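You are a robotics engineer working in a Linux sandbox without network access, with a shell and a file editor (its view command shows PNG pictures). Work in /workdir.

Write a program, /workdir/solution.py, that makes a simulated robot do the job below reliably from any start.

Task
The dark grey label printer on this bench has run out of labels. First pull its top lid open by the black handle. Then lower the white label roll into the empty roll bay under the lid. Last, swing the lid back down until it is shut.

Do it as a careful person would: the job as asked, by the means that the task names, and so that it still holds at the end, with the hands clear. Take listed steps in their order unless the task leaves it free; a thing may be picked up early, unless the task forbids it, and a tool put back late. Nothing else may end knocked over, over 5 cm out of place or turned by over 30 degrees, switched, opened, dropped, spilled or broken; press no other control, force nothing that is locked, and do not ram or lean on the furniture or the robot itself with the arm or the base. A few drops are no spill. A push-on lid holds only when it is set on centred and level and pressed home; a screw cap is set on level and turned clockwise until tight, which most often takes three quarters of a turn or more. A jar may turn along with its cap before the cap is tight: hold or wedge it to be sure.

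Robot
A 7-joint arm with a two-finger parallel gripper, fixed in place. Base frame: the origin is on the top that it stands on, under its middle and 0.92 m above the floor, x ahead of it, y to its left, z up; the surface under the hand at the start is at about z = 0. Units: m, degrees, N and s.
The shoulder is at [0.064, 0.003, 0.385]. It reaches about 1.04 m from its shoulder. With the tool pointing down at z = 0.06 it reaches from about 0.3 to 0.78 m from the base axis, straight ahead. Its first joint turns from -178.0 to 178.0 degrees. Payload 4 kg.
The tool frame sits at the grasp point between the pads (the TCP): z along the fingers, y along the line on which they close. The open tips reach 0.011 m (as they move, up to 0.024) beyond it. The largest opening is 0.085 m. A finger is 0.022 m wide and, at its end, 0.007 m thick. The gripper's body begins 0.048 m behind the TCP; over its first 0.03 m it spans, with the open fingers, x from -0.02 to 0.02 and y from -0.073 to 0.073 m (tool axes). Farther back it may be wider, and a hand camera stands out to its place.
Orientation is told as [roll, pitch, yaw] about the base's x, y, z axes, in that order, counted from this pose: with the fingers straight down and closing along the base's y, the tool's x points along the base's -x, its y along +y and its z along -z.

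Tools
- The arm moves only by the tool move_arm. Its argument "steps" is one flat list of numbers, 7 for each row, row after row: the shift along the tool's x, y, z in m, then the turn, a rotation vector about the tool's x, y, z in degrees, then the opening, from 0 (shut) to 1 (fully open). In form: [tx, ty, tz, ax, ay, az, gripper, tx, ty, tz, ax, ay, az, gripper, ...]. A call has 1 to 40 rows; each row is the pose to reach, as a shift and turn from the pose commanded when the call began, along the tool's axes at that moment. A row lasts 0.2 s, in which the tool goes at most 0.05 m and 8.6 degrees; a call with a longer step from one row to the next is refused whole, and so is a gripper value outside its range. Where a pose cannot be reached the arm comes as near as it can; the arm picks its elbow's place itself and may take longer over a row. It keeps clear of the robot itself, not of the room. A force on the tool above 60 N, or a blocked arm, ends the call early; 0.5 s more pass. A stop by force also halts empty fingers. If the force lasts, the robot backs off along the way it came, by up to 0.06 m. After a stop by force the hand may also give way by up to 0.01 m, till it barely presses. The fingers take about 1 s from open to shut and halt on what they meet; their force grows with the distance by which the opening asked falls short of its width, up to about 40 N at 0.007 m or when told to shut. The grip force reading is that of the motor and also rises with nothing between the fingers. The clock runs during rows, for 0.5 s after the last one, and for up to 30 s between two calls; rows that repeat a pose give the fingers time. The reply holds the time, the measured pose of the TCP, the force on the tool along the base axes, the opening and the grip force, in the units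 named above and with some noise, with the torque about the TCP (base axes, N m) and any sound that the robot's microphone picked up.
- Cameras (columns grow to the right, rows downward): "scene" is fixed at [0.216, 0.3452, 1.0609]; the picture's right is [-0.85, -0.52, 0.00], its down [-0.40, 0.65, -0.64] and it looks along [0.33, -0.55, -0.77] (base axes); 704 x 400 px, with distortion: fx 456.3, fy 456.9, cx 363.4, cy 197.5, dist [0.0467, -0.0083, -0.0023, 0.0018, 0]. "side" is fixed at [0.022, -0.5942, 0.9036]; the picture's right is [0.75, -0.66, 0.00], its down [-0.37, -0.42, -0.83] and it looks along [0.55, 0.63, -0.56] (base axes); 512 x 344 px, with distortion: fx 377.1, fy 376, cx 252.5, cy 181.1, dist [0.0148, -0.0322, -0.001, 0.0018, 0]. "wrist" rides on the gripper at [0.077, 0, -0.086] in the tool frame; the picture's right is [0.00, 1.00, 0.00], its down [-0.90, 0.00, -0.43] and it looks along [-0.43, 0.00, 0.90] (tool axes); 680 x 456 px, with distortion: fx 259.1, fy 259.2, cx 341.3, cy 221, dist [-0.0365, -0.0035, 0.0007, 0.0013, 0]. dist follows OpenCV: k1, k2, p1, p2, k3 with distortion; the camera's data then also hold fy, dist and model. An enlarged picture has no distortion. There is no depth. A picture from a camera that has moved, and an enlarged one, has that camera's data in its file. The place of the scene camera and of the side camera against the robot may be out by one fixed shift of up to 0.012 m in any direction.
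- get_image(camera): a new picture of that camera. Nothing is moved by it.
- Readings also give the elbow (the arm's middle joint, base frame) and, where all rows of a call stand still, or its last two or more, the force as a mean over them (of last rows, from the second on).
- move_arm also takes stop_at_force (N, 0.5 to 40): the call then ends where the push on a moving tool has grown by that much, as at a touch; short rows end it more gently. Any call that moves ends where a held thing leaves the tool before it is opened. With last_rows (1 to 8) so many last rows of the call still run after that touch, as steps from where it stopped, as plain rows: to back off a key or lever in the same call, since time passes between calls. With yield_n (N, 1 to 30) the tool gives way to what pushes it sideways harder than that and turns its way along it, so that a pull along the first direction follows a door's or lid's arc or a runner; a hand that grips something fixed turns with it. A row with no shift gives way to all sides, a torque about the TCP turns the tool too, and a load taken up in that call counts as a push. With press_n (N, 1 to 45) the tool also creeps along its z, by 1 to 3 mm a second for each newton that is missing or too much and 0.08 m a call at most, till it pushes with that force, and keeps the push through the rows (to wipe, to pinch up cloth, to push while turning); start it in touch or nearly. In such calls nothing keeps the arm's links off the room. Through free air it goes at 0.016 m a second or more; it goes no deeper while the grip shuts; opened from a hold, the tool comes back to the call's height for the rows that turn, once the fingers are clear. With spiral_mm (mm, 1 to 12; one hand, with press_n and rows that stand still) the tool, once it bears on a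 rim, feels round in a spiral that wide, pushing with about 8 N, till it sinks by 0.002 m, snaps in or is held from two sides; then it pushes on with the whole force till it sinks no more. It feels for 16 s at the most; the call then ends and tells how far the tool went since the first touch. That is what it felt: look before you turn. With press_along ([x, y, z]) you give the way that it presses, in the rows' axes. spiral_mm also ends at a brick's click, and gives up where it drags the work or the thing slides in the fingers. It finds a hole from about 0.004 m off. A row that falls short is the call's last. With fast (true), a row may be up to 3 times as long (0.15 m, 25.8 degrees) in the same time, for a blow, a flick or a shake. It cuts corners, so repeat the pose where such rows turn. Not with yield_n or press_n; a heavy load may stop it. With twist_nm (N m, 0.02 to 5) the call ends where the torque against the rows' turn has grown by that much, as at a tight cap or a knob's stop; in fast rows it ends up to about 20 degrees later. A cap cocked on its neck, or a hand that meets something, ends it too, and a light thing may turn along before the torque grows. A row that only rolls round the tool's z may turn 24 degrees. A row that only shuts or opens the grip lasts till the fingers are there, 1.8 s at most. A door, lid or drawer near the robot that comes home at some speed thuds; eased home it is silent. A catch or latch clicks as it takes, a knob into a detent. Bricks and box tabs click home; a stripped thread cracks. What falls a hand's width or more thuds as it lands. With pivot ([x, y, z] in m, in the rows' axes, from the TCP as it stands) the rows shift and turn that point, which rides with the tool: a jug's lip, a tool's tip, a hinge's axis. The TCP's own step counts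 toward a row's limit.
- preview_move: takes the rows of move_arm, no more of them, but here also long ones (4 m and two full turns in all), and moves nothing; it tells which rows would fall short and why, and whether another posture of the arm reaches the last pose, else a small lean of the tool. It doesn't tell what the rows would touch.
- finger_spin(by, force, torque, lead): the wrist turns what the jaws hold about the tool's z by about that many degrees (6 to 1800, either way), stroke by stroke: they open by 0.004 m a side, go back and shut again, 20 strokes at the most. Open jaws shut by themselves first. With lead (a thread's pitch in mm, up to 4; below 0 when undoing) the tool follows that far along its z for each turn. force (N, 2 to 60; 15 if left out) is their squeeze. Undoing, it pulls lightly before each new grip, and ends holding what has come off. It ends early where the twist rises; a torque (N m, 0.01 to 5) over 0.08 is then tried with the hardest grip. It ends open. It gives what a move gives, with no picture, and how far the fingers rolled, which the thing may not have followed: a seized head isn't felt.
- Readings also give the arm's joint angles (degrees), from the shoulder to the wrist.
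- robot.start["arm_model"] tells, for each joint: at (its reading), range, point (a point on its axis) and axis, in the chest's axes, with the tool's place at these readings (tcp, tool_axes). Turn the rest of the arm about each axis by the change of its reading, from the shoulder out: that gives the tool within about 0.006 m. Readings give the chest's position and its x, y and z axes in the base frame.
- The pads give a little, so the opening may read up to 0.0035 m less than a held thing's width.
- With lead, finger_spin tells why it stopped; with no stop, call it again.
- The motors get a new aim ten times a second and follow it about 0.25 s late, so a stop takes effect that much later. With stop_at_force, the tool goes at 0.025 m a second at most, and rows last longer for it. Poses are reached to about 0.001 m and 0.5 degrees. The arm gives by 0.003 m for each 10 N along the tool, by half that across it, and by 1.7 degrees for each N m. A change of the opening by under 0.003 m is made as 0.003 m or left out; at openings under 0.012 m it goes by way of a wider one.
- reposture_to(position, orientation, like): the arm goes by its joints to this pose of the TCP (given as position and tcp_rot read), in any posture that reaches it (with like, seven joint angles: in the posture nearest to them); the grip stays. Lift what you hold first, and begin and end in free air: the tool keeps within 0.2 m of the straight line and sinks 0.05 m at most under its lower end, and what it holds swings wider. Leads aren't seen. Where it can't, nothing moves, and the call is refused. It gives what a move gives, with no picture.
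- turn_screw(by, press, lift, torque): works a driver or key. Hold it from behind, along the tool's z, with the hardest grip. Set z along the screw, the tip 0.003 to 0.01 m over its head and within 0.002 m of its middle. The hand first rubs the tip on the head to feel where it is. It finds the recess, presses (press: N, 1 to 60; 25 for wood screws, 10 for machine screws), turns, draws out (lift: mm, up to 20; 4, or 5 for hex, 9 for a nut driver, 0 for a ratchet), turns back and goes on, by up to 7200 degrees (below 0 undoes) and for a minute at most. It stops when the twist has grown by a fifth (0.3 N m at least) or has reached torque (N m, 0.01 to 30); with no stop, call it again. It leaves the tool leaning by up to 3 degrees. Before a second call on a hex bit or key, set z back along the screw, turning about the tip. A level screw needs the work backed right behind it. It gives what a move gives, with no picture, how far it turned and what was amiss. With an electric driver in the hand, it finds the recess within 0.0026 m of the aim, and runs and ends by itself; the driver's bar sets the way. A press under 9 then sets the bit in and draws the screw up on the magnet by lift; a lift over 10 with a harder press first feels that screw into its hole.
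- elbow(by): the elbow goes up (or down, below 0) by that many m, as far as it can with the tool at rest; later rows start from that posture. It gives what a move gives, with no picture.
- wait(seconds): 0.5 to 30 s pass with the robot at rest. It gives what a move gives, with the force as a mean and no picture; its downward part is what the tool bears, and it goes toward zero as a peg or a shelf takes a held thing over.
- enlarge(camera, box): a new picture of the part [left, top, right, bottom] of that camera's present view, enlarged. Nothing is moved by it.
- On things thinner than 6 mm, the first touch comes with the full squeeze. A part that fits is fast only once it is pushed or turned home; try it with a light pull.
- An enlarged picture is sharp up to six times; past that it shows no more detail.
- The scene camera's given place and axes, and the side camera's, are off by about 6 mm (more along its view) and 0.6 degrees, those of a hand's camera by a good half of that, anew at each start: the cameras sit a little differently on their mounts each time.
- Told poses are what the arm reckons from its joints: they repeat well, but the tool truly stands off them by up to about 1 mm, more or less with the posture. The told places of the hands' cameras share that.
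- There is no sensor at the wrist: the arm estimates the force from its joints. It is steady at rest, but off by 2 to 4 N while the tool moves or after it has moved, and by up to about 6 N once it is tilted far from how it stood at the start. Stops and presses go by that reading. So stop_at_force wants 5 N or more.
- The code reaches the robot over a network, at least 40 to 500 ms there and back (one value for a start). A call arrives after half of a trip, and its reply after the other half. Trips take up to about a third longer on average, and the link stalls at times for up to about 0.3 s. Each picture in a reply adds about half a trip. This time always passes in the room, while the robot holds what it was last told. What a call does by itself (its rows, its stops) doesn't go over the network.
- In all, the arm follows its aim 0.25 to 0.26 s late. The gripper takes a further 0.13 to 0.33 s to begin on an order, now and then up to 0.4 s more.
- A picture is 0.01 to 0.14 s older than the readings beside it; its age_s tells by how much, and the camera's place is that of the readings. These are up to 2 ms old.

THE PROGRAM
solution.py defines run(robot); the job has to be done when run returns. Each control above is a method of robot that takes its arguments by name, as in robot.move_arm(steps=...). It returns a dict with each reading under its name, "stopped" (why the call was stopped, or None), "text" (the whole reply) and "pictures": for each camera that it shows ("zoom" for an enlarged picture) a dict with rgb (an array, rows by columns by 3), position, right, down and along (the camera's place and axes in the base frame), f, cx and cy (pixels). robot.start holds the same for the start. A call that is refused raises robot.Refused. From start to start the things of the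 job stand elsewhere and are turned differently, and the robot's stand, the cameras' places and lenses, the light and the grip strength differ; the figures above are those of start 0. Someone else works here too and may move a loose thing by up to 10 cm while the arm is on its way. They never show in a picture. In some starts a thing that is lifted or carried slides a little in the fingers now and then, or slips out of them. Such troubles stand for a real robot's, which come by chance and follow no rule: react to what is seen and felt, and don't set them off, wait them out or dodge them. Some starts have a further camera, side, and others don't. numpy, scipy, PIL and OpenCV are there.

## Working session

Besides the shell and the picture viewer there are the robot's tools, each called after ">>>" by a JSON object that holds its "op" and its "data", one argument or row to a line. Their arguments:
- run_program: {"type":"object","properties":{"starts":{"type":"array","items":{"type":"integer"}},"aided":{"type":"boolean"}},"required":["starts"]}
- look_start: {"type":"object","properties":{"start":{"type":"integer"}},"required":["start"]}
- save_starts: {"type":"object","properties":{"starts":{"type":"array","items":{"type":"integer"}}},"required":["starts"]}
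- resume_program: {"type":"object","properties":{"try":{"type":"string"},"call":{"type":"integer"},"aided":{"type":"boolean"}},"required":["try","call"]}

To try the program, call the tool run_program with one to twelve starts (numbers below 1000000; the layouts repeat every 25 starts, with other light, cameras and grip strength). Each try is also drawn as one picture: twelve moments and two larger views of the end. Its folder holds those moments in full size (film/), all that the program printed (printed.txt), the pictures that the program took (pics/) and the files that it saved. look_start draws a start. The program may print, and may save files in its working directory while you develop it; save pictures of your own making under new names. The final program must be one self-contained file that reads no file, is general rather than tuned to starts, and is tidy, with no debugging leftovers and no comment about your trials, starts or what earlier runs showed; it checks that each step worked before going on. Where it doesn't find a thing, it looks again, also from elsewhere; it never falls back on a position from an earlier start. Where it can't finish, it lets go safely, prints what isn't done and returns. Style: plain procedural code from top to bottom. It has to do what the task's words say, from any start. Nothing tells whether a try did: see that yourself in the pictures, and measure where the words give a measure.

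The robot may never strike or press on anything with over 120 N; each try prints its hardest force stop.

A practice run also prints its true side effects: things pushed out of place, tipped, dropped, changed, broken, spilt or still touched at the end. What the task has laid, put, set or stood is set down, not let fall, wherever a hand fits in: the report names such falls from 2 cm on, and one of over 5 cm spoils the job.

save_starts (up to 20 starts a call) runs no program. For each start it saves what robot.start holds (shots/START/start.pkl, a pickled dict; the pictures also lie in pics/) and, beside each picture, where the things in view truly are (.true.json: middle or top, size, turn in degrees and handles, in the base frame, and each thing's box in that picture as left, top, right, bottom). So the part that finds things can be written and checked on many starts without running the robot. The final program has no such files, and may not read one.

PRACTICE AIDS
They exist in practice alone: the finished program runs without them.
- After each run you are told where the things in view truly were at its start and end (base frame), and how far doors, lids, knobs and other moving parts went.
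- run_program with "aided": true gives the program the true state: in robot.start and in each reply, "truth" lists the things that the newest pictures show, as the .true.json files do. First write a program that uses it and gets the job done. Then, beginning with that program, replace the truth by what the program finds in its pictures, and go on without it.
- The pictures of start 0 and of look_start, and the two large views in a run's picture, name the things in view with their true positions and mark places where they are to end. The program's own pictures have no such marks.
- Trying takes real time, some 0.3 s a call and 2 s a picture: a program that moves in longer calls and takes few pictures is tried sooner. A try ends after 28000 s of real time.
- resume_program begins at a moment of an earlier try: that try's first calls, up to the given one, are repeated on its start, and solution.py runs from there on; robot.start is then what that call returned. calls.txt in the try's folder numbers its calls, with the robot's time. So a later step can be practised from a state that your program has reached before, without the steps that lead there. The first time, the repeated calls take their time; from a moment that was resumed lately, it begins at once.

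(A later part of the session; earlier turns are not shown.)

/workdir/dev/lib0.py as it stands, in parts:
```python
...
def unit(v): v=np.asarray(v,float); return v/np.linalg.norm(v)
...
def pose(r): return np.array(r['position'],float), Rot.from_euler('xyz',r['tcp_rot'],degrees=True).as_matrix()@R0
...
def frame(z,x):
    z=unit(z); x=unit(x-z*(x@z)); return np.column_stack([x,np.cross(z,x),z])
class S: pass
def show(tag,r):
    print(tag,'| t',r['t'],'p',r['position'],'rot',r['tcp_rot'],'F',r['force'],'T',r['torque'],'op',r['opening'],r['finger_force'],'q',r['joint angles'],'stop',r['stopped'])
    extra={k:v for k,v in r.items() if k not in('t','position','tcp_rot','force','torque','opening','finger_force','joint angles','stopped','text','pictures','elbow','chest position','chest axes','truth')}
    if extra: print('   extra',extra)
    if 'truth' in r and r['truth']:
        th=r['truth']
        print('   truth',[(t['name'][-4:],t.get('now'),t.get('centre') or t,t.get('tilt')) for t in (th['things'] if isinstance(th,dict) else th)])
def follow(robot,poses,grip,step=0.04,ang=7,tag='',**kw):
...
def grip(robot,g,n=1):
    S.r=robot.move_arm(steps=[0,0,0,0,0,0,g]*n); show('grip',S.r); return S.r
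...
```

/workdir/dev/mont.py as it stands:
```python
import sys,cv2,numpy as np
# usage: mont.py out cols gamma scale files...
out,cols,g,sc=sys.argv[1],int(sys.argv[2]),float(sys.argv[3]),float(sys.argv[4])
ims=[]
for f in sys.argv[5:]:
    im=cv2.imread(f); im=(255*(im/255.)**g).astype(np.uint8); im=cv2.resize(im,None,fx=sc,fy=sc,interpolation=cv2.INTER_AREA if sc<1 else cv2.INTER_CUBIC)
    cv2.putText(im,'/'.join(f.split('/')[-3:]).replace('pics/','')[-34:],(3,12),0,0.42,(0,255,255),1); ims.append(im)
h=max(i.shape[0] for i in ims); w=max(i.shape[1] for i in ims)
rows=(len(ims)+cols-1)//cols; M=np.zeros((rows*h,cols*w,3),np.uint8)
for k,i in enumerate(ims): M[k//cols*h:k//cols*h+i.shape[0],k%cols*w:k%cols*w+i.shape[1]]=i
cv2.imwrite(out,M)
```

>>> {"op": "resume_program", "data": {
  "try": "003_start0",
  "call": 17,
  "aided": true
}}

```text
start 0: the program ran to its end; ended at 48 s after 13 calls; force stops 0; side effects: none; picture: runs/004_start0/film.png
truly, at the start (base frame, m): invoice label printer lid middle [0.65, -0.08, 0.261], turned to -0.0 degrees (shut 0.0, open 100.0); label roll middle [0.423, -0.077, 0.052], turned 135.0 degrees
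truly, at the end (base frame, m): invoice label printer lid middle [0.65, -0.227, 0.41], turned to 96.2 degrees (shut 0.0, open 100.0); label roll middle [0.423, -0.077, 0.052], turned 135.0 degrees; invoice label printer print button middle [0.65, 0.221, 0.151], slid to -0.0 (shut 0.0, open 0.004)
truly, parts that move: invoice label printer lid turns from 0 (shut) to 100 (open) degrees: -0 at the start, -0 to 96.2 on the way, 96.2 at the end; invoice label printer print button slides from 0 (shut) to 4 (open) mm: -0 at the start, -0 to -0 on the way, -0 at the end; invoice label printer power switch turns from 0 (shut) to 90 (open) degrees: -0 at the start, -0 to -0 on the way, -0 at the end
: [0.65, -0.227, 0.41], 'handles': [[0.65, -0.277, 0.515]], 'moves': 'turns', 'axis': [1.0, 0.0, 0.0], 'pivot': [0.65, -0.22, 0.27], 'now': 96.2, 'shut_open': [0.0, 100.0]}, {'name': 'label roll', 'centre': [0.423, -0.077, 0.052], 'size': [0.11, 0.11, 0.104], 'yaw': 135.0, 'tilt': 0, 'foot_top_z': [0.0, 0.104]}, {'name': 'invoice label printer roll bay', 'top': [0.65, -0.092, 0.09], 'size': [0.12, 0.132], 'yaw': 180.0}, {'name': 'invoice label printer print button', 'centre': [0.65, 0.221, 0.151], 'handles': [[0.65, 0.226, 0.151]], 'moves': 'slides', 'axis': [0.0, -1.0, 0.0], 'now': -0.0, 'shut_open': [0.0, 0.004]}, {'name': 'invoice label printer power switch', 'centre': [0.712, 0.228, 0.151], 'handles': [[0.712, 0.235, 0.151]], 'moves': 'turns', 'axis': [0.0, -1.0, 0.0], 'pivot': [0.712, 0.216, 0.151], 'now': -0.0, 'shut_open': [0.0, 90.0]}]
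 | t 39.8 p [0.65, -0.041, 0.4003] rot [0.1, 0.3, -89.9] F [-2.2, -1.6, -1.3] T [0.18, -0.42, -0.07] op 0.0851 0.1 q [-20.6, 47.7, -48.4, 46.2, 33.5, 96.2, 77.8] stop None
   extra {"joints allow a turn about the tool's z of": [270.0, -100.0]}
   truth [(' lid', 96.2, [0.65, -0.227, 0.41], None), ('roll', None, [0.423, -0.077, 0.052], 0), (' bay', None, {'name': 'invoice label printer roll bay', 'top': [0.65, -0.092, 0.09], 'size': [0.12, 0.132], 'yaw': 180.0}, None), ('tton', -0.0, [0.65, 0.221, 0.151], None), ('itch', -0.0, [0.712, 0.228, 0.151], None)]
 | t 41.2 p [0.65, -0.1003, 0.2996] rot [-0.2, 0.1, -89.9] F [-1.4, -2.6, -0.3] T [0.38, -0.06, 0.08] op 0.0851 0.1 q [-28.8, 52.3, -48.2, 58.3, 36.4, 82.8, 79.2] stop None
   extra {"joints allow a turn about the tool's z of": [290.0, -110.0]}
   truth [(' lid', 96.2, [0.65, -0.227, 0.41], None), ('roll', None, [0.423, -0.077, 0.052], 0), (' bay', None, {'name': 'invoice label printer roll bay', 'top': [0.65, -0.092, 0.09], 'size': [0.12, 0.132], 'yaw': 180.0}, None), ('tton', -0.0, [0.65, 0.221, 0.151], None), ('itch', -0.0, [0.712, 0.228, 0.151], None)]
 | t 47.6 p [0.3625, -0.076, 0.1993] rot [0.0, 0.1, 179.9] F [-2.1, -1.1, -0.1] T [0.23, -0.18, 0.06] op 0.0851 0.1 q [-35.3, 23.5, -26.8, 127.4, 19.4, 32.7, -6.2] stop None
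   extra {"joints allow a turn about the tool's z of": [270.0, -240.0]}
   truth [(' lid', 96.2, [0.65, -0.227, 0.41], None), ('roll', None, [0.423, -0.077, 0.052], 0), (' bay', None, {'name': 'invoice label printer roll bay', 'top': [0.65, -0.092, 0.09], 'size': [0.12, 0.132], 'yaw': 180.0}, None), ('tton', -0.0, [0.65, 0.221, 0.151], None)]
```

```bash
cd /workdir/runs/004_start0; ls pics; python3 /workdir/dev/mont.py /tmp/a.png 2 0.5 1 $(ls pics/*_wrist.png | tail -5) $(ls pics/*zoom.png | tail -1)
```

```text
026_wrist.json
026_wrist.png
028_wrist.json
028_wrist.png
030_wrist.json
030_wrist.png
033_wrist.json
033_wrist.png
034_zoom.json
034_zoom.png
037_wrist.json
037_wrist.png
038_scene.json
038_scene.png
```

View /tmp/a.png

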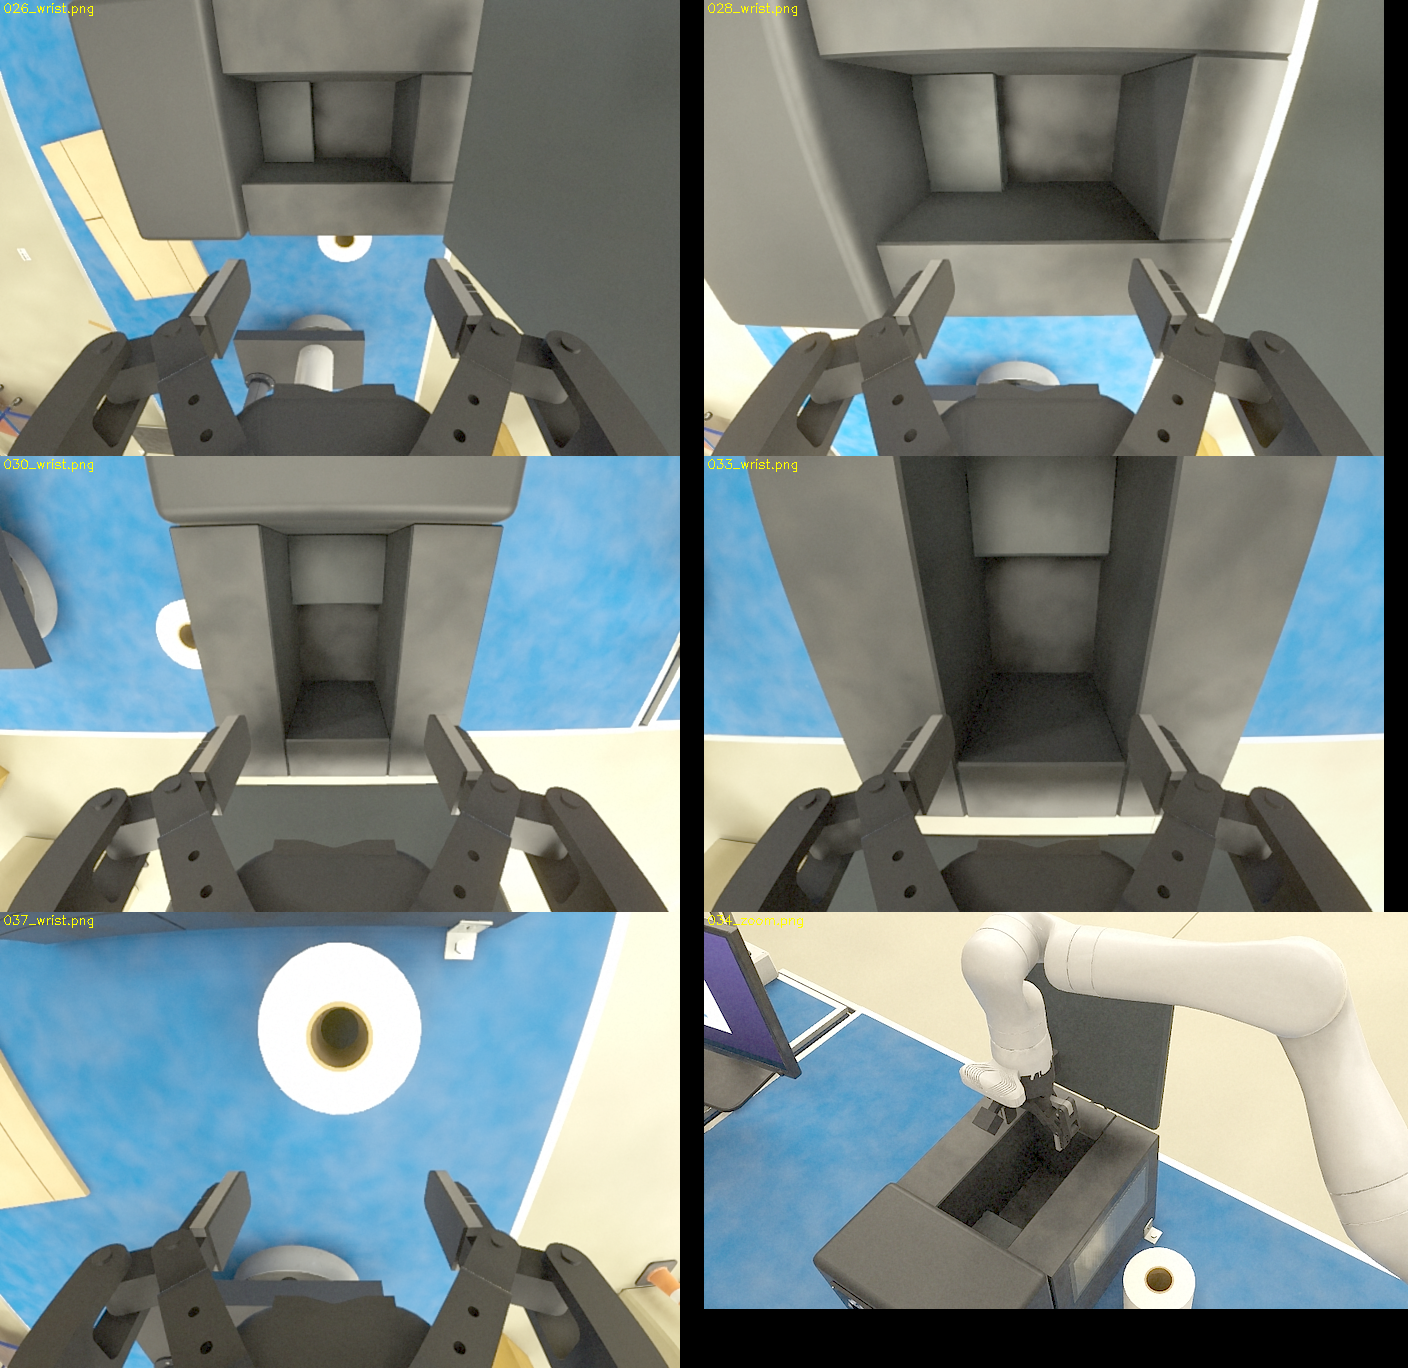

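```bash
cd /workdir; cat > dev/cam0.py <<'E'
import json,cv2,numpy as np
def load(path):
    c=json.load(open(path.replace('.png','.json'))); c={k:(np.array(v) if isinstance(v,list) else v) for k,v in c.items()}
    c['rgb']=cv2.imread(path)[:,:,::-1].copy(); return c
def K(c): return np.array([[c['f'],0,c['cx']],[0,c.get('fy',c['f']),c['cy']],[0,0,1.]])
def ray(c,uv):
    n=cv2.undistortPoints(np.array(uv,float).reshape(-1,1,2),K(c),np.array(c.get('dist',np.zeros(5)),float)).reshape(-1,2)
    d=n[:,:1]*c['right']+n[:,1:]*c['down']+c['along']; return d/np.linalg.norm(d,axis=1,keepdims=True)
def onz(c,uv,z):
    d=ray(c,uv); return c['position']+d*((z-c['position'][2])/d[:,2])[:,None]
def tri(obs):
    A=np.zeros((3,3));b=np.zeros(3)
    for c,uv in obs:
        d=ray(c,uv)[0]; M=np.eye(3)-np.outer(d,d); A+=M; b+=M@c['position']
    return np.linalg.solve(A,b)
E
python3 - <<'E'
import sys; sys.path.insert(0,'dev')
from cam0 import *
np.set_printoptions(precision=4,suppress=True)
A,B,C,D,E=[load(f'runs/004_start0/pics/{n}_wrist.png') for n in('026','028','030','033','037')]
P=np.array([0.65,-0.22,0])
o=lambda u,v,k:(u-704*(k%2),v-456*(k//2))
print('rim front +x',tri([(A,(223,73)),(B,o(820,55,1)),(C,o(416,525,2))])-P)
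print('rim front -x',tri([(A,(243,183)),(B,o(878,244,1)),(C,o(259,526,2))])-P)
print('rim back +x',tri([(A,(422,74)),(B,o(1196,56,1)),(C,o(390,738,2)),(D,o(1124,762,3))])-P)
print('rim back -x',tri([(A,(412,181)),(B,o(1161,239,1)),(C,o(286,740,2)),(D,o(958,762,3))])-P)
print('block +x',tri([(A,(311,82)),(B,o(995,74,1)),(C,o(383,603,2)),(D,o(1108,554,3))])-P)
print('block -x',tri([(A,(314,162)),(B,o(1002,191,1)),(C,o(292,604,2)),(D,o(974,555,3))])-P)
print('floor back +x',tri([(A,(395,81)),(B,o(1121,75,1)),(C,o(375,680,2)),(D,o(1094,674,3))])-P)
print('floor back -x',tri([(A,(391,158)),(B,o(1112,181,1)),(C,o(301,681,2)),(D,o(990,674,3))])-P)
print('body front -x',tri([(A,(246,236)),(C,o(171,528,2))])-P)
print('roll',onz(E,[(258,116),(421,116),(340,30),(340,202),(306,125),(373,125),(311,127),(368,127)],0.104)-[0.423,-0.077,0])
F,G=[load(f'runs/002_start0/pics/{n}_wrist.png') for n in('002','004')]
print('lid',onz(F,[(111,42),(174,255),(363,34),(357,256)],0.265)-P)
print('front',onz(F,[(370,35),(502,40),(362,252),(458,254)],0.265)-P)
print('handle',tri([(F,(338,120)),(G,(340,134))])-P,tri([(F,(338,209)),(G,(340,281))])-P)
for s in (0,):
    c=load('shots/0/pics/000_wrist.png'); print(onz(c,[(196,220),(337,220),(336,323),(410,224),(398,323)],0.265)-P, onz(c,[(390,181),(245,183)],0)-P)
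import glob
for f in sorted(glob.glob('shots/*/pics/000_scene.json')):
    print(json.load(open(f))['f'],json.load(open(f.replace('scene','side')))['f'],[json.load(open(f.replace('scene','wrist')))[k] for k in('f','fy','cx','cy','dist')])
E
```

```text
rim front +x [0.0626 0.2793 0.2467]
rim front -x [-0.0642  0.2781  0.2454]
rim back +x [0.0592 0.0611 0.2437]
rim back -x [-0.0621  0.0599  0.2446]
block +x [0.0587 0.1969 0.1246]
block -x [-0.0625  0.1967  0.1328]
floor back +x [0.0603 0.0639 0.0955]
floor back -x [-0.0661  0.0593  0.0877]
body front -x [-0.127   0.2761  0.2689]
roll [[ 0.0069  0.055   0.104 ]
 [ 0.0065 -0.052   0.104 ]
 [ 0.054   0.001   0.104 ]
 [-0.0538  0.0014  0.104 ]
 [ 0.001   0.0237  0.104 ]
 [ 0.0008 -0.0207  0.104 ]
 [-0.0003  0.0205  0.104 ]
 [-0.0004 -0.0174  0.104 ]]
lid [[-0.1392 -0.0005  0.265 ]
 [ 0.1323  0.0001  0.265 ]
 [-0.1392  0.2723  0.265 ]
 [ 0.1325  0.2732  0.265 ]]
front [[-0.1383  0.2796  0.265 ]
 [-0.1366  0.4195  0.265 ]
 [ 0.1256  0.2803  0.265 ]
 [ 0.1291  0.4215  0.265 ]]
handle [-0.0537  0.2466  0.2562] [0.0463 0.2467 0.2927]
[[-0.1456  0.0018  0.265 ]
 [-0.1457  0.2772  0.265 ]
 [ 0.1249  0.2726  0.265 ]
 [-0.1374  0.4185  0.265 ]
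 [ 0.1248  0.4202  0.265 ]] [[-0.1445  0.4234  0.    ]
 [-0.1389  0.0071  0.    ]]
456.3 377.1 [259.1, 259.2, 341.3, 221.0, [-0.0365, -0.0035, 0.0007, 0.0013, 0]]
507.1 480.5 [259.1, 259.2, 341.3, 221.0, [-0.0365, -0.0035, 0.0007, 0.0013, 0]]
331.4 306.7 [259.1, 259.2, 341.3, 221.0, [-0.0365, -0.0035, 0.0007, 0.0013, 0]]
291.9 480.5 [259.1, 259.2, 341.3, 221.0, [-0.0365, -0.0035, 0.0007, 0.0013, 0]]
479.0 477.6 [259.1, 259.2, 341.3, 221.0, [-0.0365, -0.0035, 0.0007, 0.0013, 0]]
519.8 480.5 [259.1, 259.2, 341.3, 221.0, [-0.0365, -0.0035, 0.0007, 0.0013, 0]]
370.2 467.0 [259.1, 259.2, 341.3, 221.0, [-0.0365, -0.0035, 0.0007, 0.0013, 0]]
406.0 422.2 [259.1, 259.2, 341.3, 221.0, [-0.0365, -0.0035, 0.0007, 0.0013, 0]]
352.6 330.6 [259.1, 259.2, 341.3, 221.0, [-0.0365, -0.0035, 0.0007, 0.0013, 0]]
301.1 480.5 [259.1, 259.2, 341.3, 221.0, [-0.0365, -0.0035, 0.0007, 0.0013, 0]]
396.2 480.5 [259.1, 259.2, 341.3, 221.0, [-0.0365, -0.0035, 0.0007, 0.0013, 0]]
475.0 424.1 [259.1, 259.2, 341.3, 221.0, [-0.0365, -0.0035, 0.0007, 0.0013, 0]]
338.0 363.6 [259.1, 259.2, 341.3, 221.0, [-0.0365, -0.0035, 0.0007, 0.0013, 0]]
```

```bash
cd /workdir; cat > dev/e4.py <<'E'
def project(c,P):
    d=np.asarray(P)-c['position']; return np.array([c['cx']+c['f']*(d@c['right'])/(d@c['along']),c['cy']+c['f']*(d@c['down'])/(d@c['along'])])
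def zoom(robot,cam,p,h):
    c=robot.get_image(camera=cam)['pictures'][cam]; u,v=project(c,p)
    robot.enlarge(camera=cam,box=[int(u-h*1.5),int(v-h),int(u+h*1.5),int(v+h)])
def run(robot):
    S.r=robot.start
    P=np.array([0.65,-0.22,0.27]); a=np.array([1.,0,0]); f=np.cross(Z,a)
    c=np.array([0.423,-0.077,0])
    # pose for the side camera
    cam=np.array([0.022,-0.5942,0.9036]); p=np.array([0.3,-0.27,0.5]); d=unit(p+Z*0.06-cam)
    z=-unit(Z-d*d[2])
    for x,g in ((d,0.13),(np.cross(d,z)*-1,0.13)):
        R=frame(z,x)
        follow(robot,[(np.array([0.36,-0.1,0.45]),pose(S.r)[1]),(p,R)],g)
        zoom(robot,'side',p-z*0.07,80); print('POSE',S.r['position'],S.r['tcp_rot'],S.r['opening'])
    R=frame(-Z,f); o=-a
    G=c+o*0.035+Z*(0.104-0.028+0.022)
    follow(robot,[(G+Z*0.3,R),(G+Z*0.04,R)],0.055/0.085)
    robot.get_image(camera='wrist')
    follow(robot,[(G,R)],0.055/0.085,stop_at_force=8)
    grip(robot,0)
    robot.get_image(camera='wrist')
    follow(robot,[(G+Z*0.05,R)],0)
    show('wait',robot.wait(seconds=1))
    robot.get_image(camera='wrist')
    zoom(robot,'side',G,50)
    R2=frame(-Z,a); B=(P+f*(0.128+0.035))*[1,1,0]
    follow(robot,[(G*[1,1,0]+Z*0.41,R),(B+Z*0.41,R2),(B+Z*0.37,R2)],0)
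    robot.get_image(camera='wrist')
    follow(robot,[(B+Z*0.17,R2)],0,stop_at_force=10)
    show('wait',robot.wait(seconds=1))
    robot.get_image(camera='wrist')
    zoom(robot,'scene',B+Z*0.27,50)
    grip(robot,0.052/0.085)
    follow(robot,[(B+Z*0.25,R2)],0.052/0.085,step=0.02)
    follow(robot,[(B+Z*0.4-a*0.05,R2)],1)
    robot.get_image(camera='wrist')
E
cat dev/lib0.py dev/kin0.py dev/e4.py > solution.py; tail -3 runs/004_start0/calls.txt
```

```text
28 47.6 s move_arm
29 47.7 s get_image
30 47.8 s get_image
```

>>> {"op": "resume_program", "data": {
  "try": "004_start0",
  "call": 28,
  "aided": true
}}

```text
start 0: the program crashed; ended at 70 s after 16 calls; force stops 0; side effects: printer far roll is still touched; picture: runs/005_start0/film.png
truly, at the start (base frame, m): invoice label printer lid middle [0.65, -0.08, 0.261], turned to -0.0 degrees (shut 0.0, open 100.0); label roll middle [0.423, -0.077, 0.052], turned 135.0 degrees
truly, at the end (base frame, m): invoice label printer lid middle [0.65, -0.227, 0.41], turned to 96.2 degrees (shut 0.0, open 100.0); label roll middle [0.425, -0.077, 0.103], turned 136.0 degrees; invoice label printer print button middle [0.65, 0.221, 0.151], slid to -0.0 (shut 0.0, open 0.004); invoice label printer power switch middle [0.712, 0.228, 0.151], turned to -0.0 degrees (shut 0.0, open 90.0)
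truly, parts that move: invoice label printer lid turns from 0 (shut) to 100 (open) degrees: -0 at the start, -0 to 96.2 on the way, 96.2 at the end; invoice label printer print button slides from 0 (shut) to 4 (open) mm: -0 at the start, -0 to -0 on the way, -0 at the end; invoice label printer power switch turns from 0 (shut) to 90 (open) degrees: -0 at the start, -0 to -0 on the way, -0 at the end
rot [-0.1, -0.1, -89.8] F [-1.9, -0.5, 0.0] T [0.13, -0.12, 0.12] op 0.0551 0.1 q [-21.2, 39.6, -10.7, 127.3, 27.2, 15.3, 76.7] stop None
   extra {"joints allow a turn about the tool's z of": [350.0, -140.0]}
   truth [(' lid', 96.2, [0.65, -0.227, 0.41], None), ('roll', None, [0.423, -0.077, 0.052], 0), ('tton', -0.0, [0.65, 0.221, 0.151], None), ('itch', -0.0, [0.712, 0.228, 0.151], None)]
grip | t 66.3 p [0.3874, -0.0771, 0.0978] rot [-0.2, -0.1, -89.8] F [-3.2, -0.7, -0.2] T [0.07, -0.18, 0.01] op 0.0389 39.4 q [-21.3, 39.6, -10.8, 127.3, 27.1, 15.5, 76.8] stop None
   extra {'mean force': [-2.99, -0.75, 0.24], "joints allow a turn about the tool's z of": [350.0, -140.0]}
   truth [(' lid', 96.2, [0.65, -0.227, 0.41], None), ('roll', None, [0.424, -0.077, 0.052], 0), ('tton', -0.0, [0.65, 0.221, 0.151], None), ('itch', -0.0, [0.712, 0.228, 0.151], None)]
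 | t 67.6 p [0.3882, -0.0772, 0.1483] rot [-0.2, 0.2, -89.8] F [-1.4, -1.7, -7.1] T [0.26, -0.05, 0.14] op 0.0389 39.1 q [-27.4, 32.4, -18.6, 125.6, 23.2, 25.4, 80.6] stop None
   extra {"joints allow a turn about the tool's z of": [350.0, -140.0]}
   truth [(' lid', 96.2, [0.65, -0.227, 0.41], None), ('roll', None, [0.425, -0.077, 0.103], 0), ('tton', -0.0, [0.65, 0.221, 0.151], None), ('itch', -0.0, [0.712, 0.228, 0.151], None)]
wait | t 69.2 p [0.3881, -0.0771, 0.1483] rot [0.1, 0.0, -89.7] F [-0.3, -1.7, -7.2] T [0.27, 0.11, 0.13] op 0.0389 39.1 q [-27.1, 32.2, -18.3, 126.0, 23.5, 24.9, 80.2] stop None
   extra {'mean force': [-0.56, -1.71, -7.21]}
   truth [(' lid', 96.2, [0.65, -0.227, 0.41], None), ('roll', None, [0.425, -0.077, 0.103], 0), ('tton', -0.0, [0.65, 0.221, 0.151], None), ('itch', -0.0, [0.712, 0.228, 0.151], None)]
Traceback (most recent call last):
  File "solution.py", line 97, in run
    zoom(robot,'side',G,50)
    ~~~~^^^^^^^^^^^^^^^^^^^
  File "solution.py", line 75, in zoom
    robot.enlarge(camera=cam,box=[int(u-h*1.5),int(v-h),int(u+h*1.5),int(v+h)])
    ~~~~~~~~~~~~~^^^^^^^^^^^^^^^^^^^^^^^^^^^^^^^^^^^^^^^^^^^^^^^^^^^^^^^^^^^^^^
Refused: 354 is not a number from 0 to 344
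```

```bash
cd /workdir/runs/005_start0; ls pics | grep png; grep POSE printed.txt; tail -16 calls.txt | tr '\n' ';'; python3 /workdir/dev/mont.py /tmp/a.png 2 0.6 1.0 $(ls pics/*zoom.png | tail -2) $(ls pics/*_wrist.png | tail -3)
cd /workdir; cat > dev/e5.py <<'E'
def project(c,P):
    d=np.asarray(P)-c['position']; return np.array([c['cx']+c['f']*(d@c['right'])/(d@c['along']),c['cy']+c['f']*(d@c['down'])/(d@c['along'])])
def zoom(robot,cam,p,h):
    c=robot.get_image(camera=cam)['pictures'][cam]; u,v=project(c,p)
    robot.enlarge(camera=cam,box=[int(u-h*1.5),int(v-h),int(u+h*1.5),int(v+h)])
def run(robot):
    S.r=robot.start
    P=np.array([0.65,-0.22,0.27]); a=np.array([1.,0,0]); f=np.cross(Z,a)
    c=np.array([0.423,-0.077,0])
    R=frame(-Z,f); o=-a
    G=c+o*0.035+Z*(0.104-0.028+0.022)
    R2=frame(-Z,a); B=(P+f*(0.128+0.036))*[1,1,0]
    follow(robot,[(G*[1,1,0]+Z*0.41,R),(B+Z*0.41,R2),(B+Z*0.37,R2)],0)
    robot.get_image(camera='wrist')
    follow(robot,[(B+Z*0.17,R2)],0,stop_at_force=10)
    show('wait',robot.wait(seconds=1))
    robot.get_image(camera='wrist')
    zoom(robot,'scene',B+Z*0.27,50)
    grip(robot,0.052/0.085)
    follow(robot,[(B+Z*0.25,R2)],0.052/0.085,step=0.02)
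    follow(robot,[(B+Z*0.4-a*0.05,R2)],1)
    robot.get_image(camera='wrist')
E
cat dev/lib0.py dev/kin0.py dev/e5.py > solution.py
```

```text
040_side.png
041_zoom.png
044_side.png
045_zoom.png
048_wrist.png
051_wrist.png
055_wrist.png
056_side.png
POSE [0.3008, -0.2701, 0.501] [-0.1, -38.8, -130.7] 0.0111
POSE [0.2995, -0.2698, 0.5004] [38.9, 0.3, 139.5] 0.0111
28 47.6 s move_arm;29 51.4 s move_arm;30 51.5 s get_image;31 51.6 s enlarge;32 55.8 s move_arm;33 55.9 s get_image;34 56.0 s enlarge;35 62.2 s move_arm;36 62.2 s get_image;37 64.5 s move_arm;38 66.3 s move_arm;39 66.4 s get_image;40 67.6 s move_arm;41 69.2 s wait;42 69.3 s get_image;43 69.4 s get_image;
```

View /tmp/a.png

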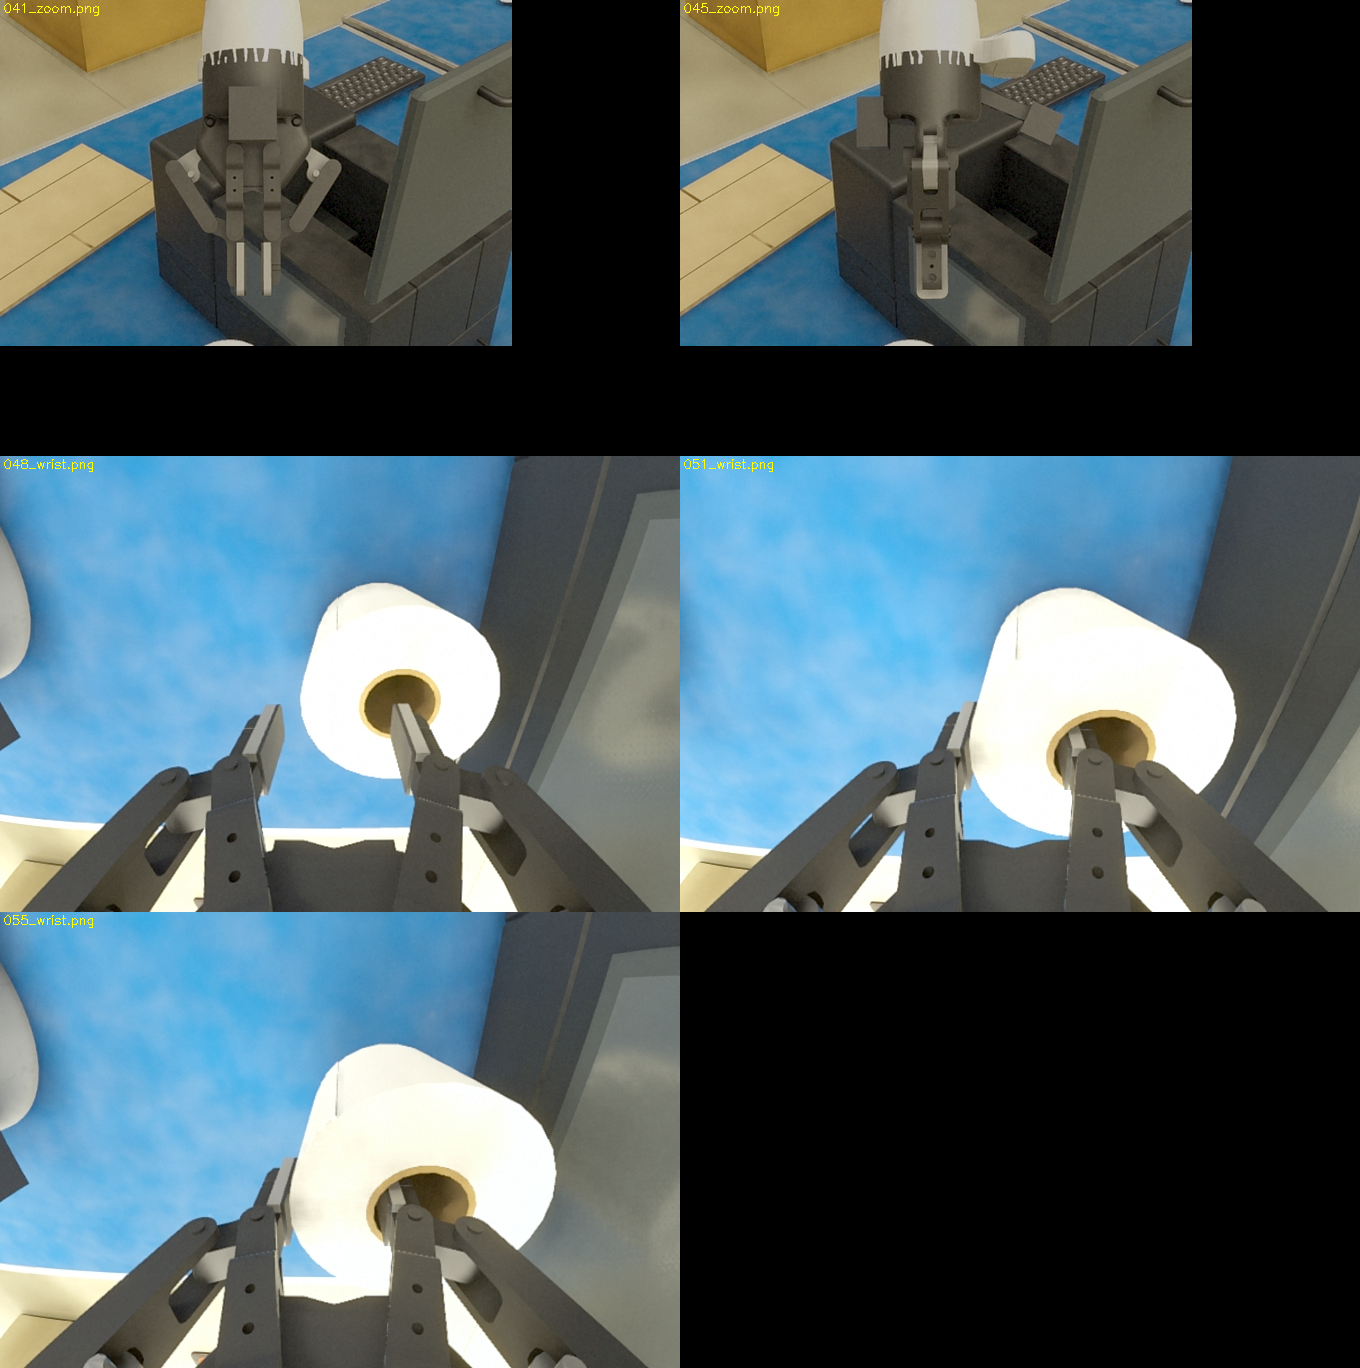

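>>> {"op": "resume_program", "data": {
  "try": "005_start0",
  "call": 41,
  "aided": true
}}

```text
start 0: the program ran to its end; ended at 89 s after 11 calls; force stops 0; side effects: none; picture: runs/006_start0/film.png
truly, at the start (base frame, m): invoice label printer lid middle [0.65, -0.08, 0.261], turned to -0.0 degrees (shut 0.0, open 100.0); label roll middle [0.423, -0.077, 0.052], turned 135.0 degrees
truly, at the end (base frame, m): invoice label printer lid middle [0.65, -0.227, 0.41], turned to 96.2 degrees (shut 0.0, open 100.0); label roll middle [0.649, -0.093, 0.142], turned 46.0 degrees; invoice label printer roll bay top [0.65, -0.092, 0.09], turned 180.0 degrees; invoice label printer print button middle [0.65, 0.221, 0.151], slid to -0.0 (shut 0.0, open 0.004); invoice label printer power switch middle [0.712, 0.228, 0.151], turned to -0.0 degrees (shut 0.0, open 90.0)
truly, parts that move: invoice label printer lid turns from 0 (shut) to 100 (open) degrees: -0 at the start, -0 to 96.2 on the way, 96.2 at the end; invoice label printer print button slides from 0 (shut) to 4 (open) mm: -0 at the start, -0 to -0 on the way, -0 at the end; invoice label printer power switch turns from 0 (shut) to 90 (open) degrees: -0 at the start, -0 to -0 on the way, -0 at the end
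h [(' lid', 96.2, [0.65, -0.227, 0.41], None), ('roll', None, [0.649, -0.093, 0.143], 0), ('tton', -0.0, [0.65, 0.221, 0.151], None), ('itch', -0.0, [0.712, 0.228, 0.151], None)]
t: 82.5
position: [0.6481, -0.0576, 0.1874]
tcp_rot: [0.5, -0.3, -179.8]
force: [-1.0, -0.8, -4.8]
torque: [0.25, -0.25, 0.19]
opening: 0.0389
finger_force: 38.7
joint angles: [-11.2, 50.6, -11.7, 70.4, 10.9, 60.4, -1.6]
elbow: [0.377, -0.0689, 0.6528]
joints allow a turn about the tool's z of: [210.0, -200.0]
chest position: [-0.0, 0.0001, 0.3848]
chest axes: [[1.0, 0.0, -0.0001], [0.0, 1.0, 0.0], [0.0001, 0.0, 1.0]]
stopped in row 6: the force on the tool changed by as much as was asked; the commanded pose now lies on the row's line, as far along as the tool got
wait | t 84.1 p [0.6479, -0.0575, 0.1874] rot [0.5, -0.3, -179.8] F [-1.3, -0.5, -5.6] T [0.26, -0.2, 0.19] op 0.0389 39.1 q [-11.2, 50.5, -11.7, 70.5, 10.9, 60.3, -1.6] stop None
   extra {'mean force': [-1.33, -0.61, -5.36]}
   truth [(' lid', 96.2, [0.65, -0.227, 0.41], None), ('roll', None, [0.649, -0.093, 0.143], 0), ('tton', -0.0, [0.65, 0.221, 0.151], None), ('itch', -0.0, [0.712, 0.228, 0.151], None)]
grip | t 85.7 p [0.648, -0.0575, 0.1876] rot [0.5, -0.3, -179.8] F [-1.9, 0.1, -0.8] T [0.02, -0.34, 0.07] op 0.0525 0.1 q [-11.2, 50.5, -11.7, 70.4, 10.9, 60.3, -1.6] stop None
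   extra {'mean force': [-1.79, -0.23, -1.65], "joints allow a turn about the tool's z of": [210.0, -200.0]}
   truth [(' lid', 96.2, [0.65, -0.227, 0.41], None), ('roll', None, [0.649, -0.093, 0.142], 0), ('tton', -0.0, [0.65, 0.221, 0.151], None), ('itch', -0.0, [0.712, 0.228, 0.151], None)]
 | t 87.2 p [0.6494, -0.0566, 0.2501] rot [0.1, -0.3, -179.8] F [-1.6, -0.5, -0.2] T [0.06, -0.18, 0.05] op 0.0525 0.1 q [-11.4, 46.7, -12.3, 65.8, 9.6, 68.7, -0.4] stop None
   extra {"joints allow a turn about the tool's z of": [210.0, -200.0]}
   truth [(' lid', 96.2, [0.65, -0.227, 0.41], None), ('roll', None, [0.649, -0.093, 0.142], 0), ('tton', -0.0, [0.65, 0.221, 0.151], None), ('itch', -0.0, [0.712, 0.228, 0.151], None)]
 | t 88.6 p [0.5997, -0.0563, 0.3996] rot [-0.1, 0.3, 179.8] F [-1.6, 0.1, -1.2] T [0.07, -0.25, -0.01] op 0.0851 0.1 q [-12.8, 33.6, -13.0, 62.3, 7.1, 84.6, 1.1] stop None
   extra {"joints allow a turn about the tool's z of": [200.0, -200.0]}
   truth [(' lid', 96.2, [0.65, -0.227, 0.41], None), ('roll', None, [0.649, -0.093, 0.142], 0), ('tton', -0.0, [0.65, 0.221, 0.151], None), ('itch', -0.0, [0.712, 0.228, 0.151], None)]
```

```bash
cd /workdir/runs/006_start0; python3 /workdir/dev/mont.py /tmp/a.png 2 0.6 1.0 $(ls pics/*zoom.png | tail -1) $(ls pics/*_wrist.png | tail -3)
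cd /workdir; cat dev/lib0.py > /tmp/k.py; cat >> /tmp/k.py <<'E'
import sys; sys.path.insert(0,'dev')
from cam0 import *
outs=[]
for n,p,r,ax in (('041',[0.3008, -0.2701, 0.501],[-0.1, -38.8, -130.7],1),('045',[0.2995, -0.2698, 0.5004],[38.9, 0.3, 139.5],0)):
    c=load(f'runs/005_start0/pics/{n}_zoom.png'); p,R=pose(dict(position=p,tcp_rot=r))
    s=4000; u,v=np.meshgrid(np.arange(-0.08,0.12,1/s) if ax==0 else np.arange(-0.08,0.08,1/s),np.arange(-0.18,0.04,1/s))
    P=p+u[...,None]*R[:,ax]+v[...,None]*R[:,2]-c['position']
    d=P@c['along']; im=cv2.remap(c['rgb'][:,:,::-1],(c['cx']+c['f']*(P@c['right'])/d).astype('f'),(c['cy']+c['f']*(P@c['down'])/d).astype('f'),cv2.INTER_CUBIC)
    im=(255*(im/255.)**0.55).astype(np.uint8)
    for k in range(0,im.shape[1],40): im[::4,k]=(0,0,255); cv2.putText(im,str(round(u[0,k]*1000)),(k,12),0,0.35,(0,0,0))
    for k in range(0,im.shape[0],40): im[k,::4]=(0,0,255); cv2.putText(im,str(round(v[k,0]*1000)),(0,k),0,0.35,(0,255,255))
    outs.append(im)
cv2.imwrite('/tmp/b.png',np.hstack(outs))
E
python3 /tmp/k.py
```

```text
(no output)
```

View /tmp/a.png

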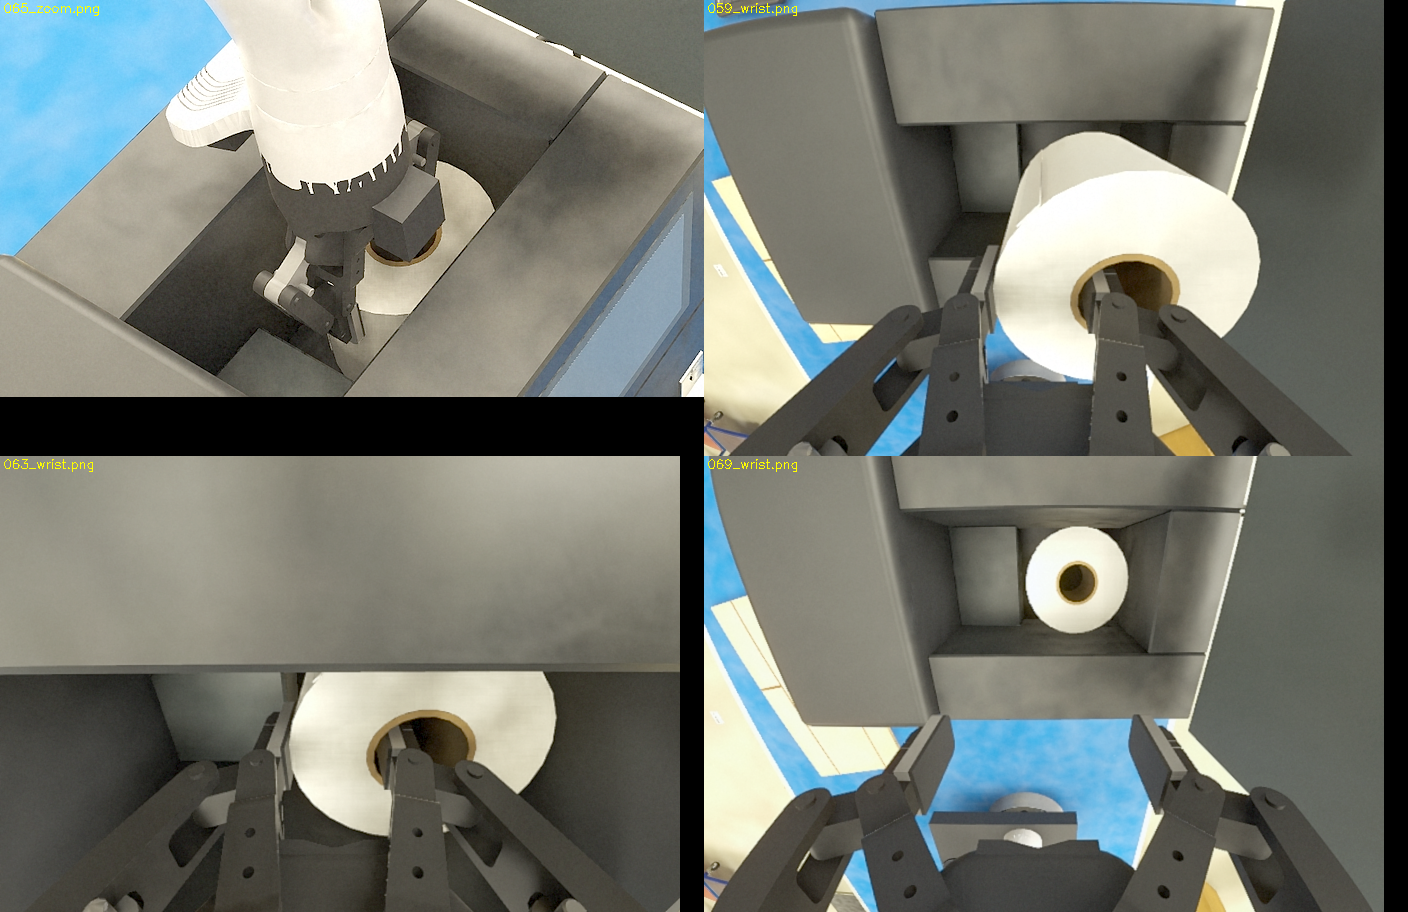

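View /tmp/b.png

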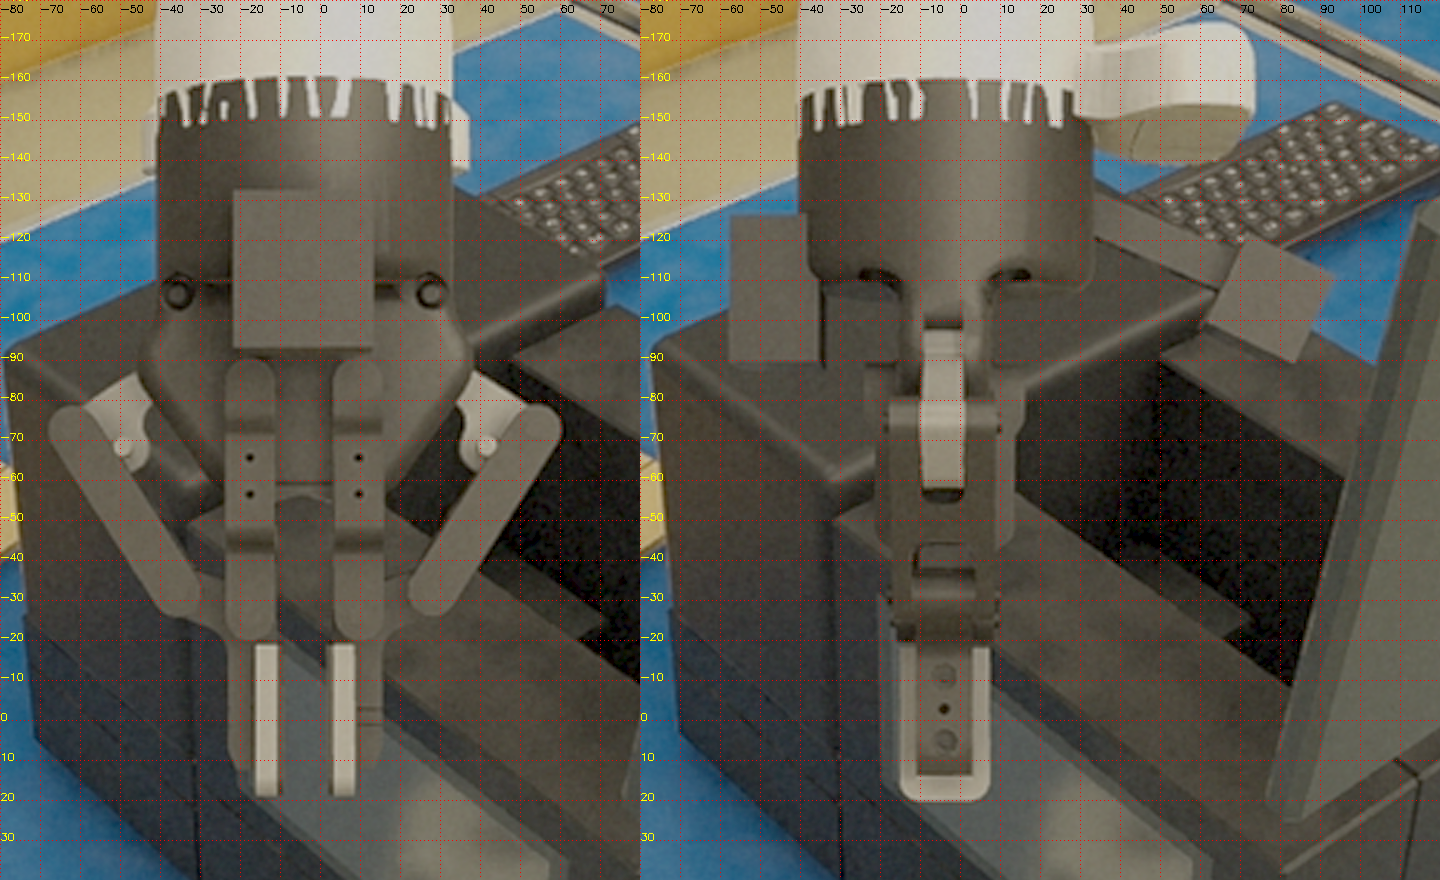

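```bash
cd /workdir; python3 - <<'E'
import sys; sys.path.insert(0,'dev')
from cam0 import *
np.set_printoptions(precision=4,suppress=True)
ims=[]
for s,cam in ((2,'scene'),(8,'scene'),(10,'scene'),(1,'scene')):
    c=load(f'shots/{s}/pics/000_{cam}.png'); im=c['rgb'][:,:,::-1].copy()
    def pr(P):
        d=np.array(P)-c['position']; n=np.array([[d@c['right'],d@c['down'],d@c['along']]]); return cv2.projectPoints(n,np.zeros(3),np.zeros(3),K(c),c['dist'])[0].ravel()
    for z in np.arange(0.1,1.3,0.1): cv2.circle(im,tuple(int(v) for v in pr([-0.04,0.16,z])),2,(0,0,255),-1)
    for x in (-0.08,0.14):
        for y in (-0.13,0.2): cv2.circle(im,tuple(int(v) for v in pr([x,y,0.1])),2,(0,255,0),-1)
    ims.append(im)
cv2.imwrite('/tmp/a.png',np.vstack([np.hstack(ims[:2]),np.hstack(ims[2:])]))
c2=load('shots/2/pics/000_scene.png'); c8=load('shots/8/pics/000_scene.png'); c12=load('shots/12/pics/000_scene.png')
k=4/3
print('mast',tri([(c2,((761-528)*k,158*k)),(c8,((950-528)*k,(770-600)*k)),(c12,((1260-1056)*k,(1032-900)*k))]))
print(onz(c2,[((675-528)*k,172*k),((686-528)*k,212*k),((794-528)*k,183*k)],0.1), onz(c8,[((862-528)*k,133*k),((848-528)*k,167*k),((948-528)*k,207*k),((963-528)*k,171*k)],0.1))
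E
```

```text
mast [-0.0375  0.1703  0.1201]
[[-0.1109 -0.1154  0.1   ]
 [ 0.1147 -0.1174  0.1   ]
 [ 0.1127  0.234   0.1   ]] [[-0.0845 -0.166   0.1   ]
 [ 0.11   -0.1277  0.1   ]
 [ 0.0964  0.2181  0.1   ]
 [-0.0879  0.2167  0.1   ]]
```

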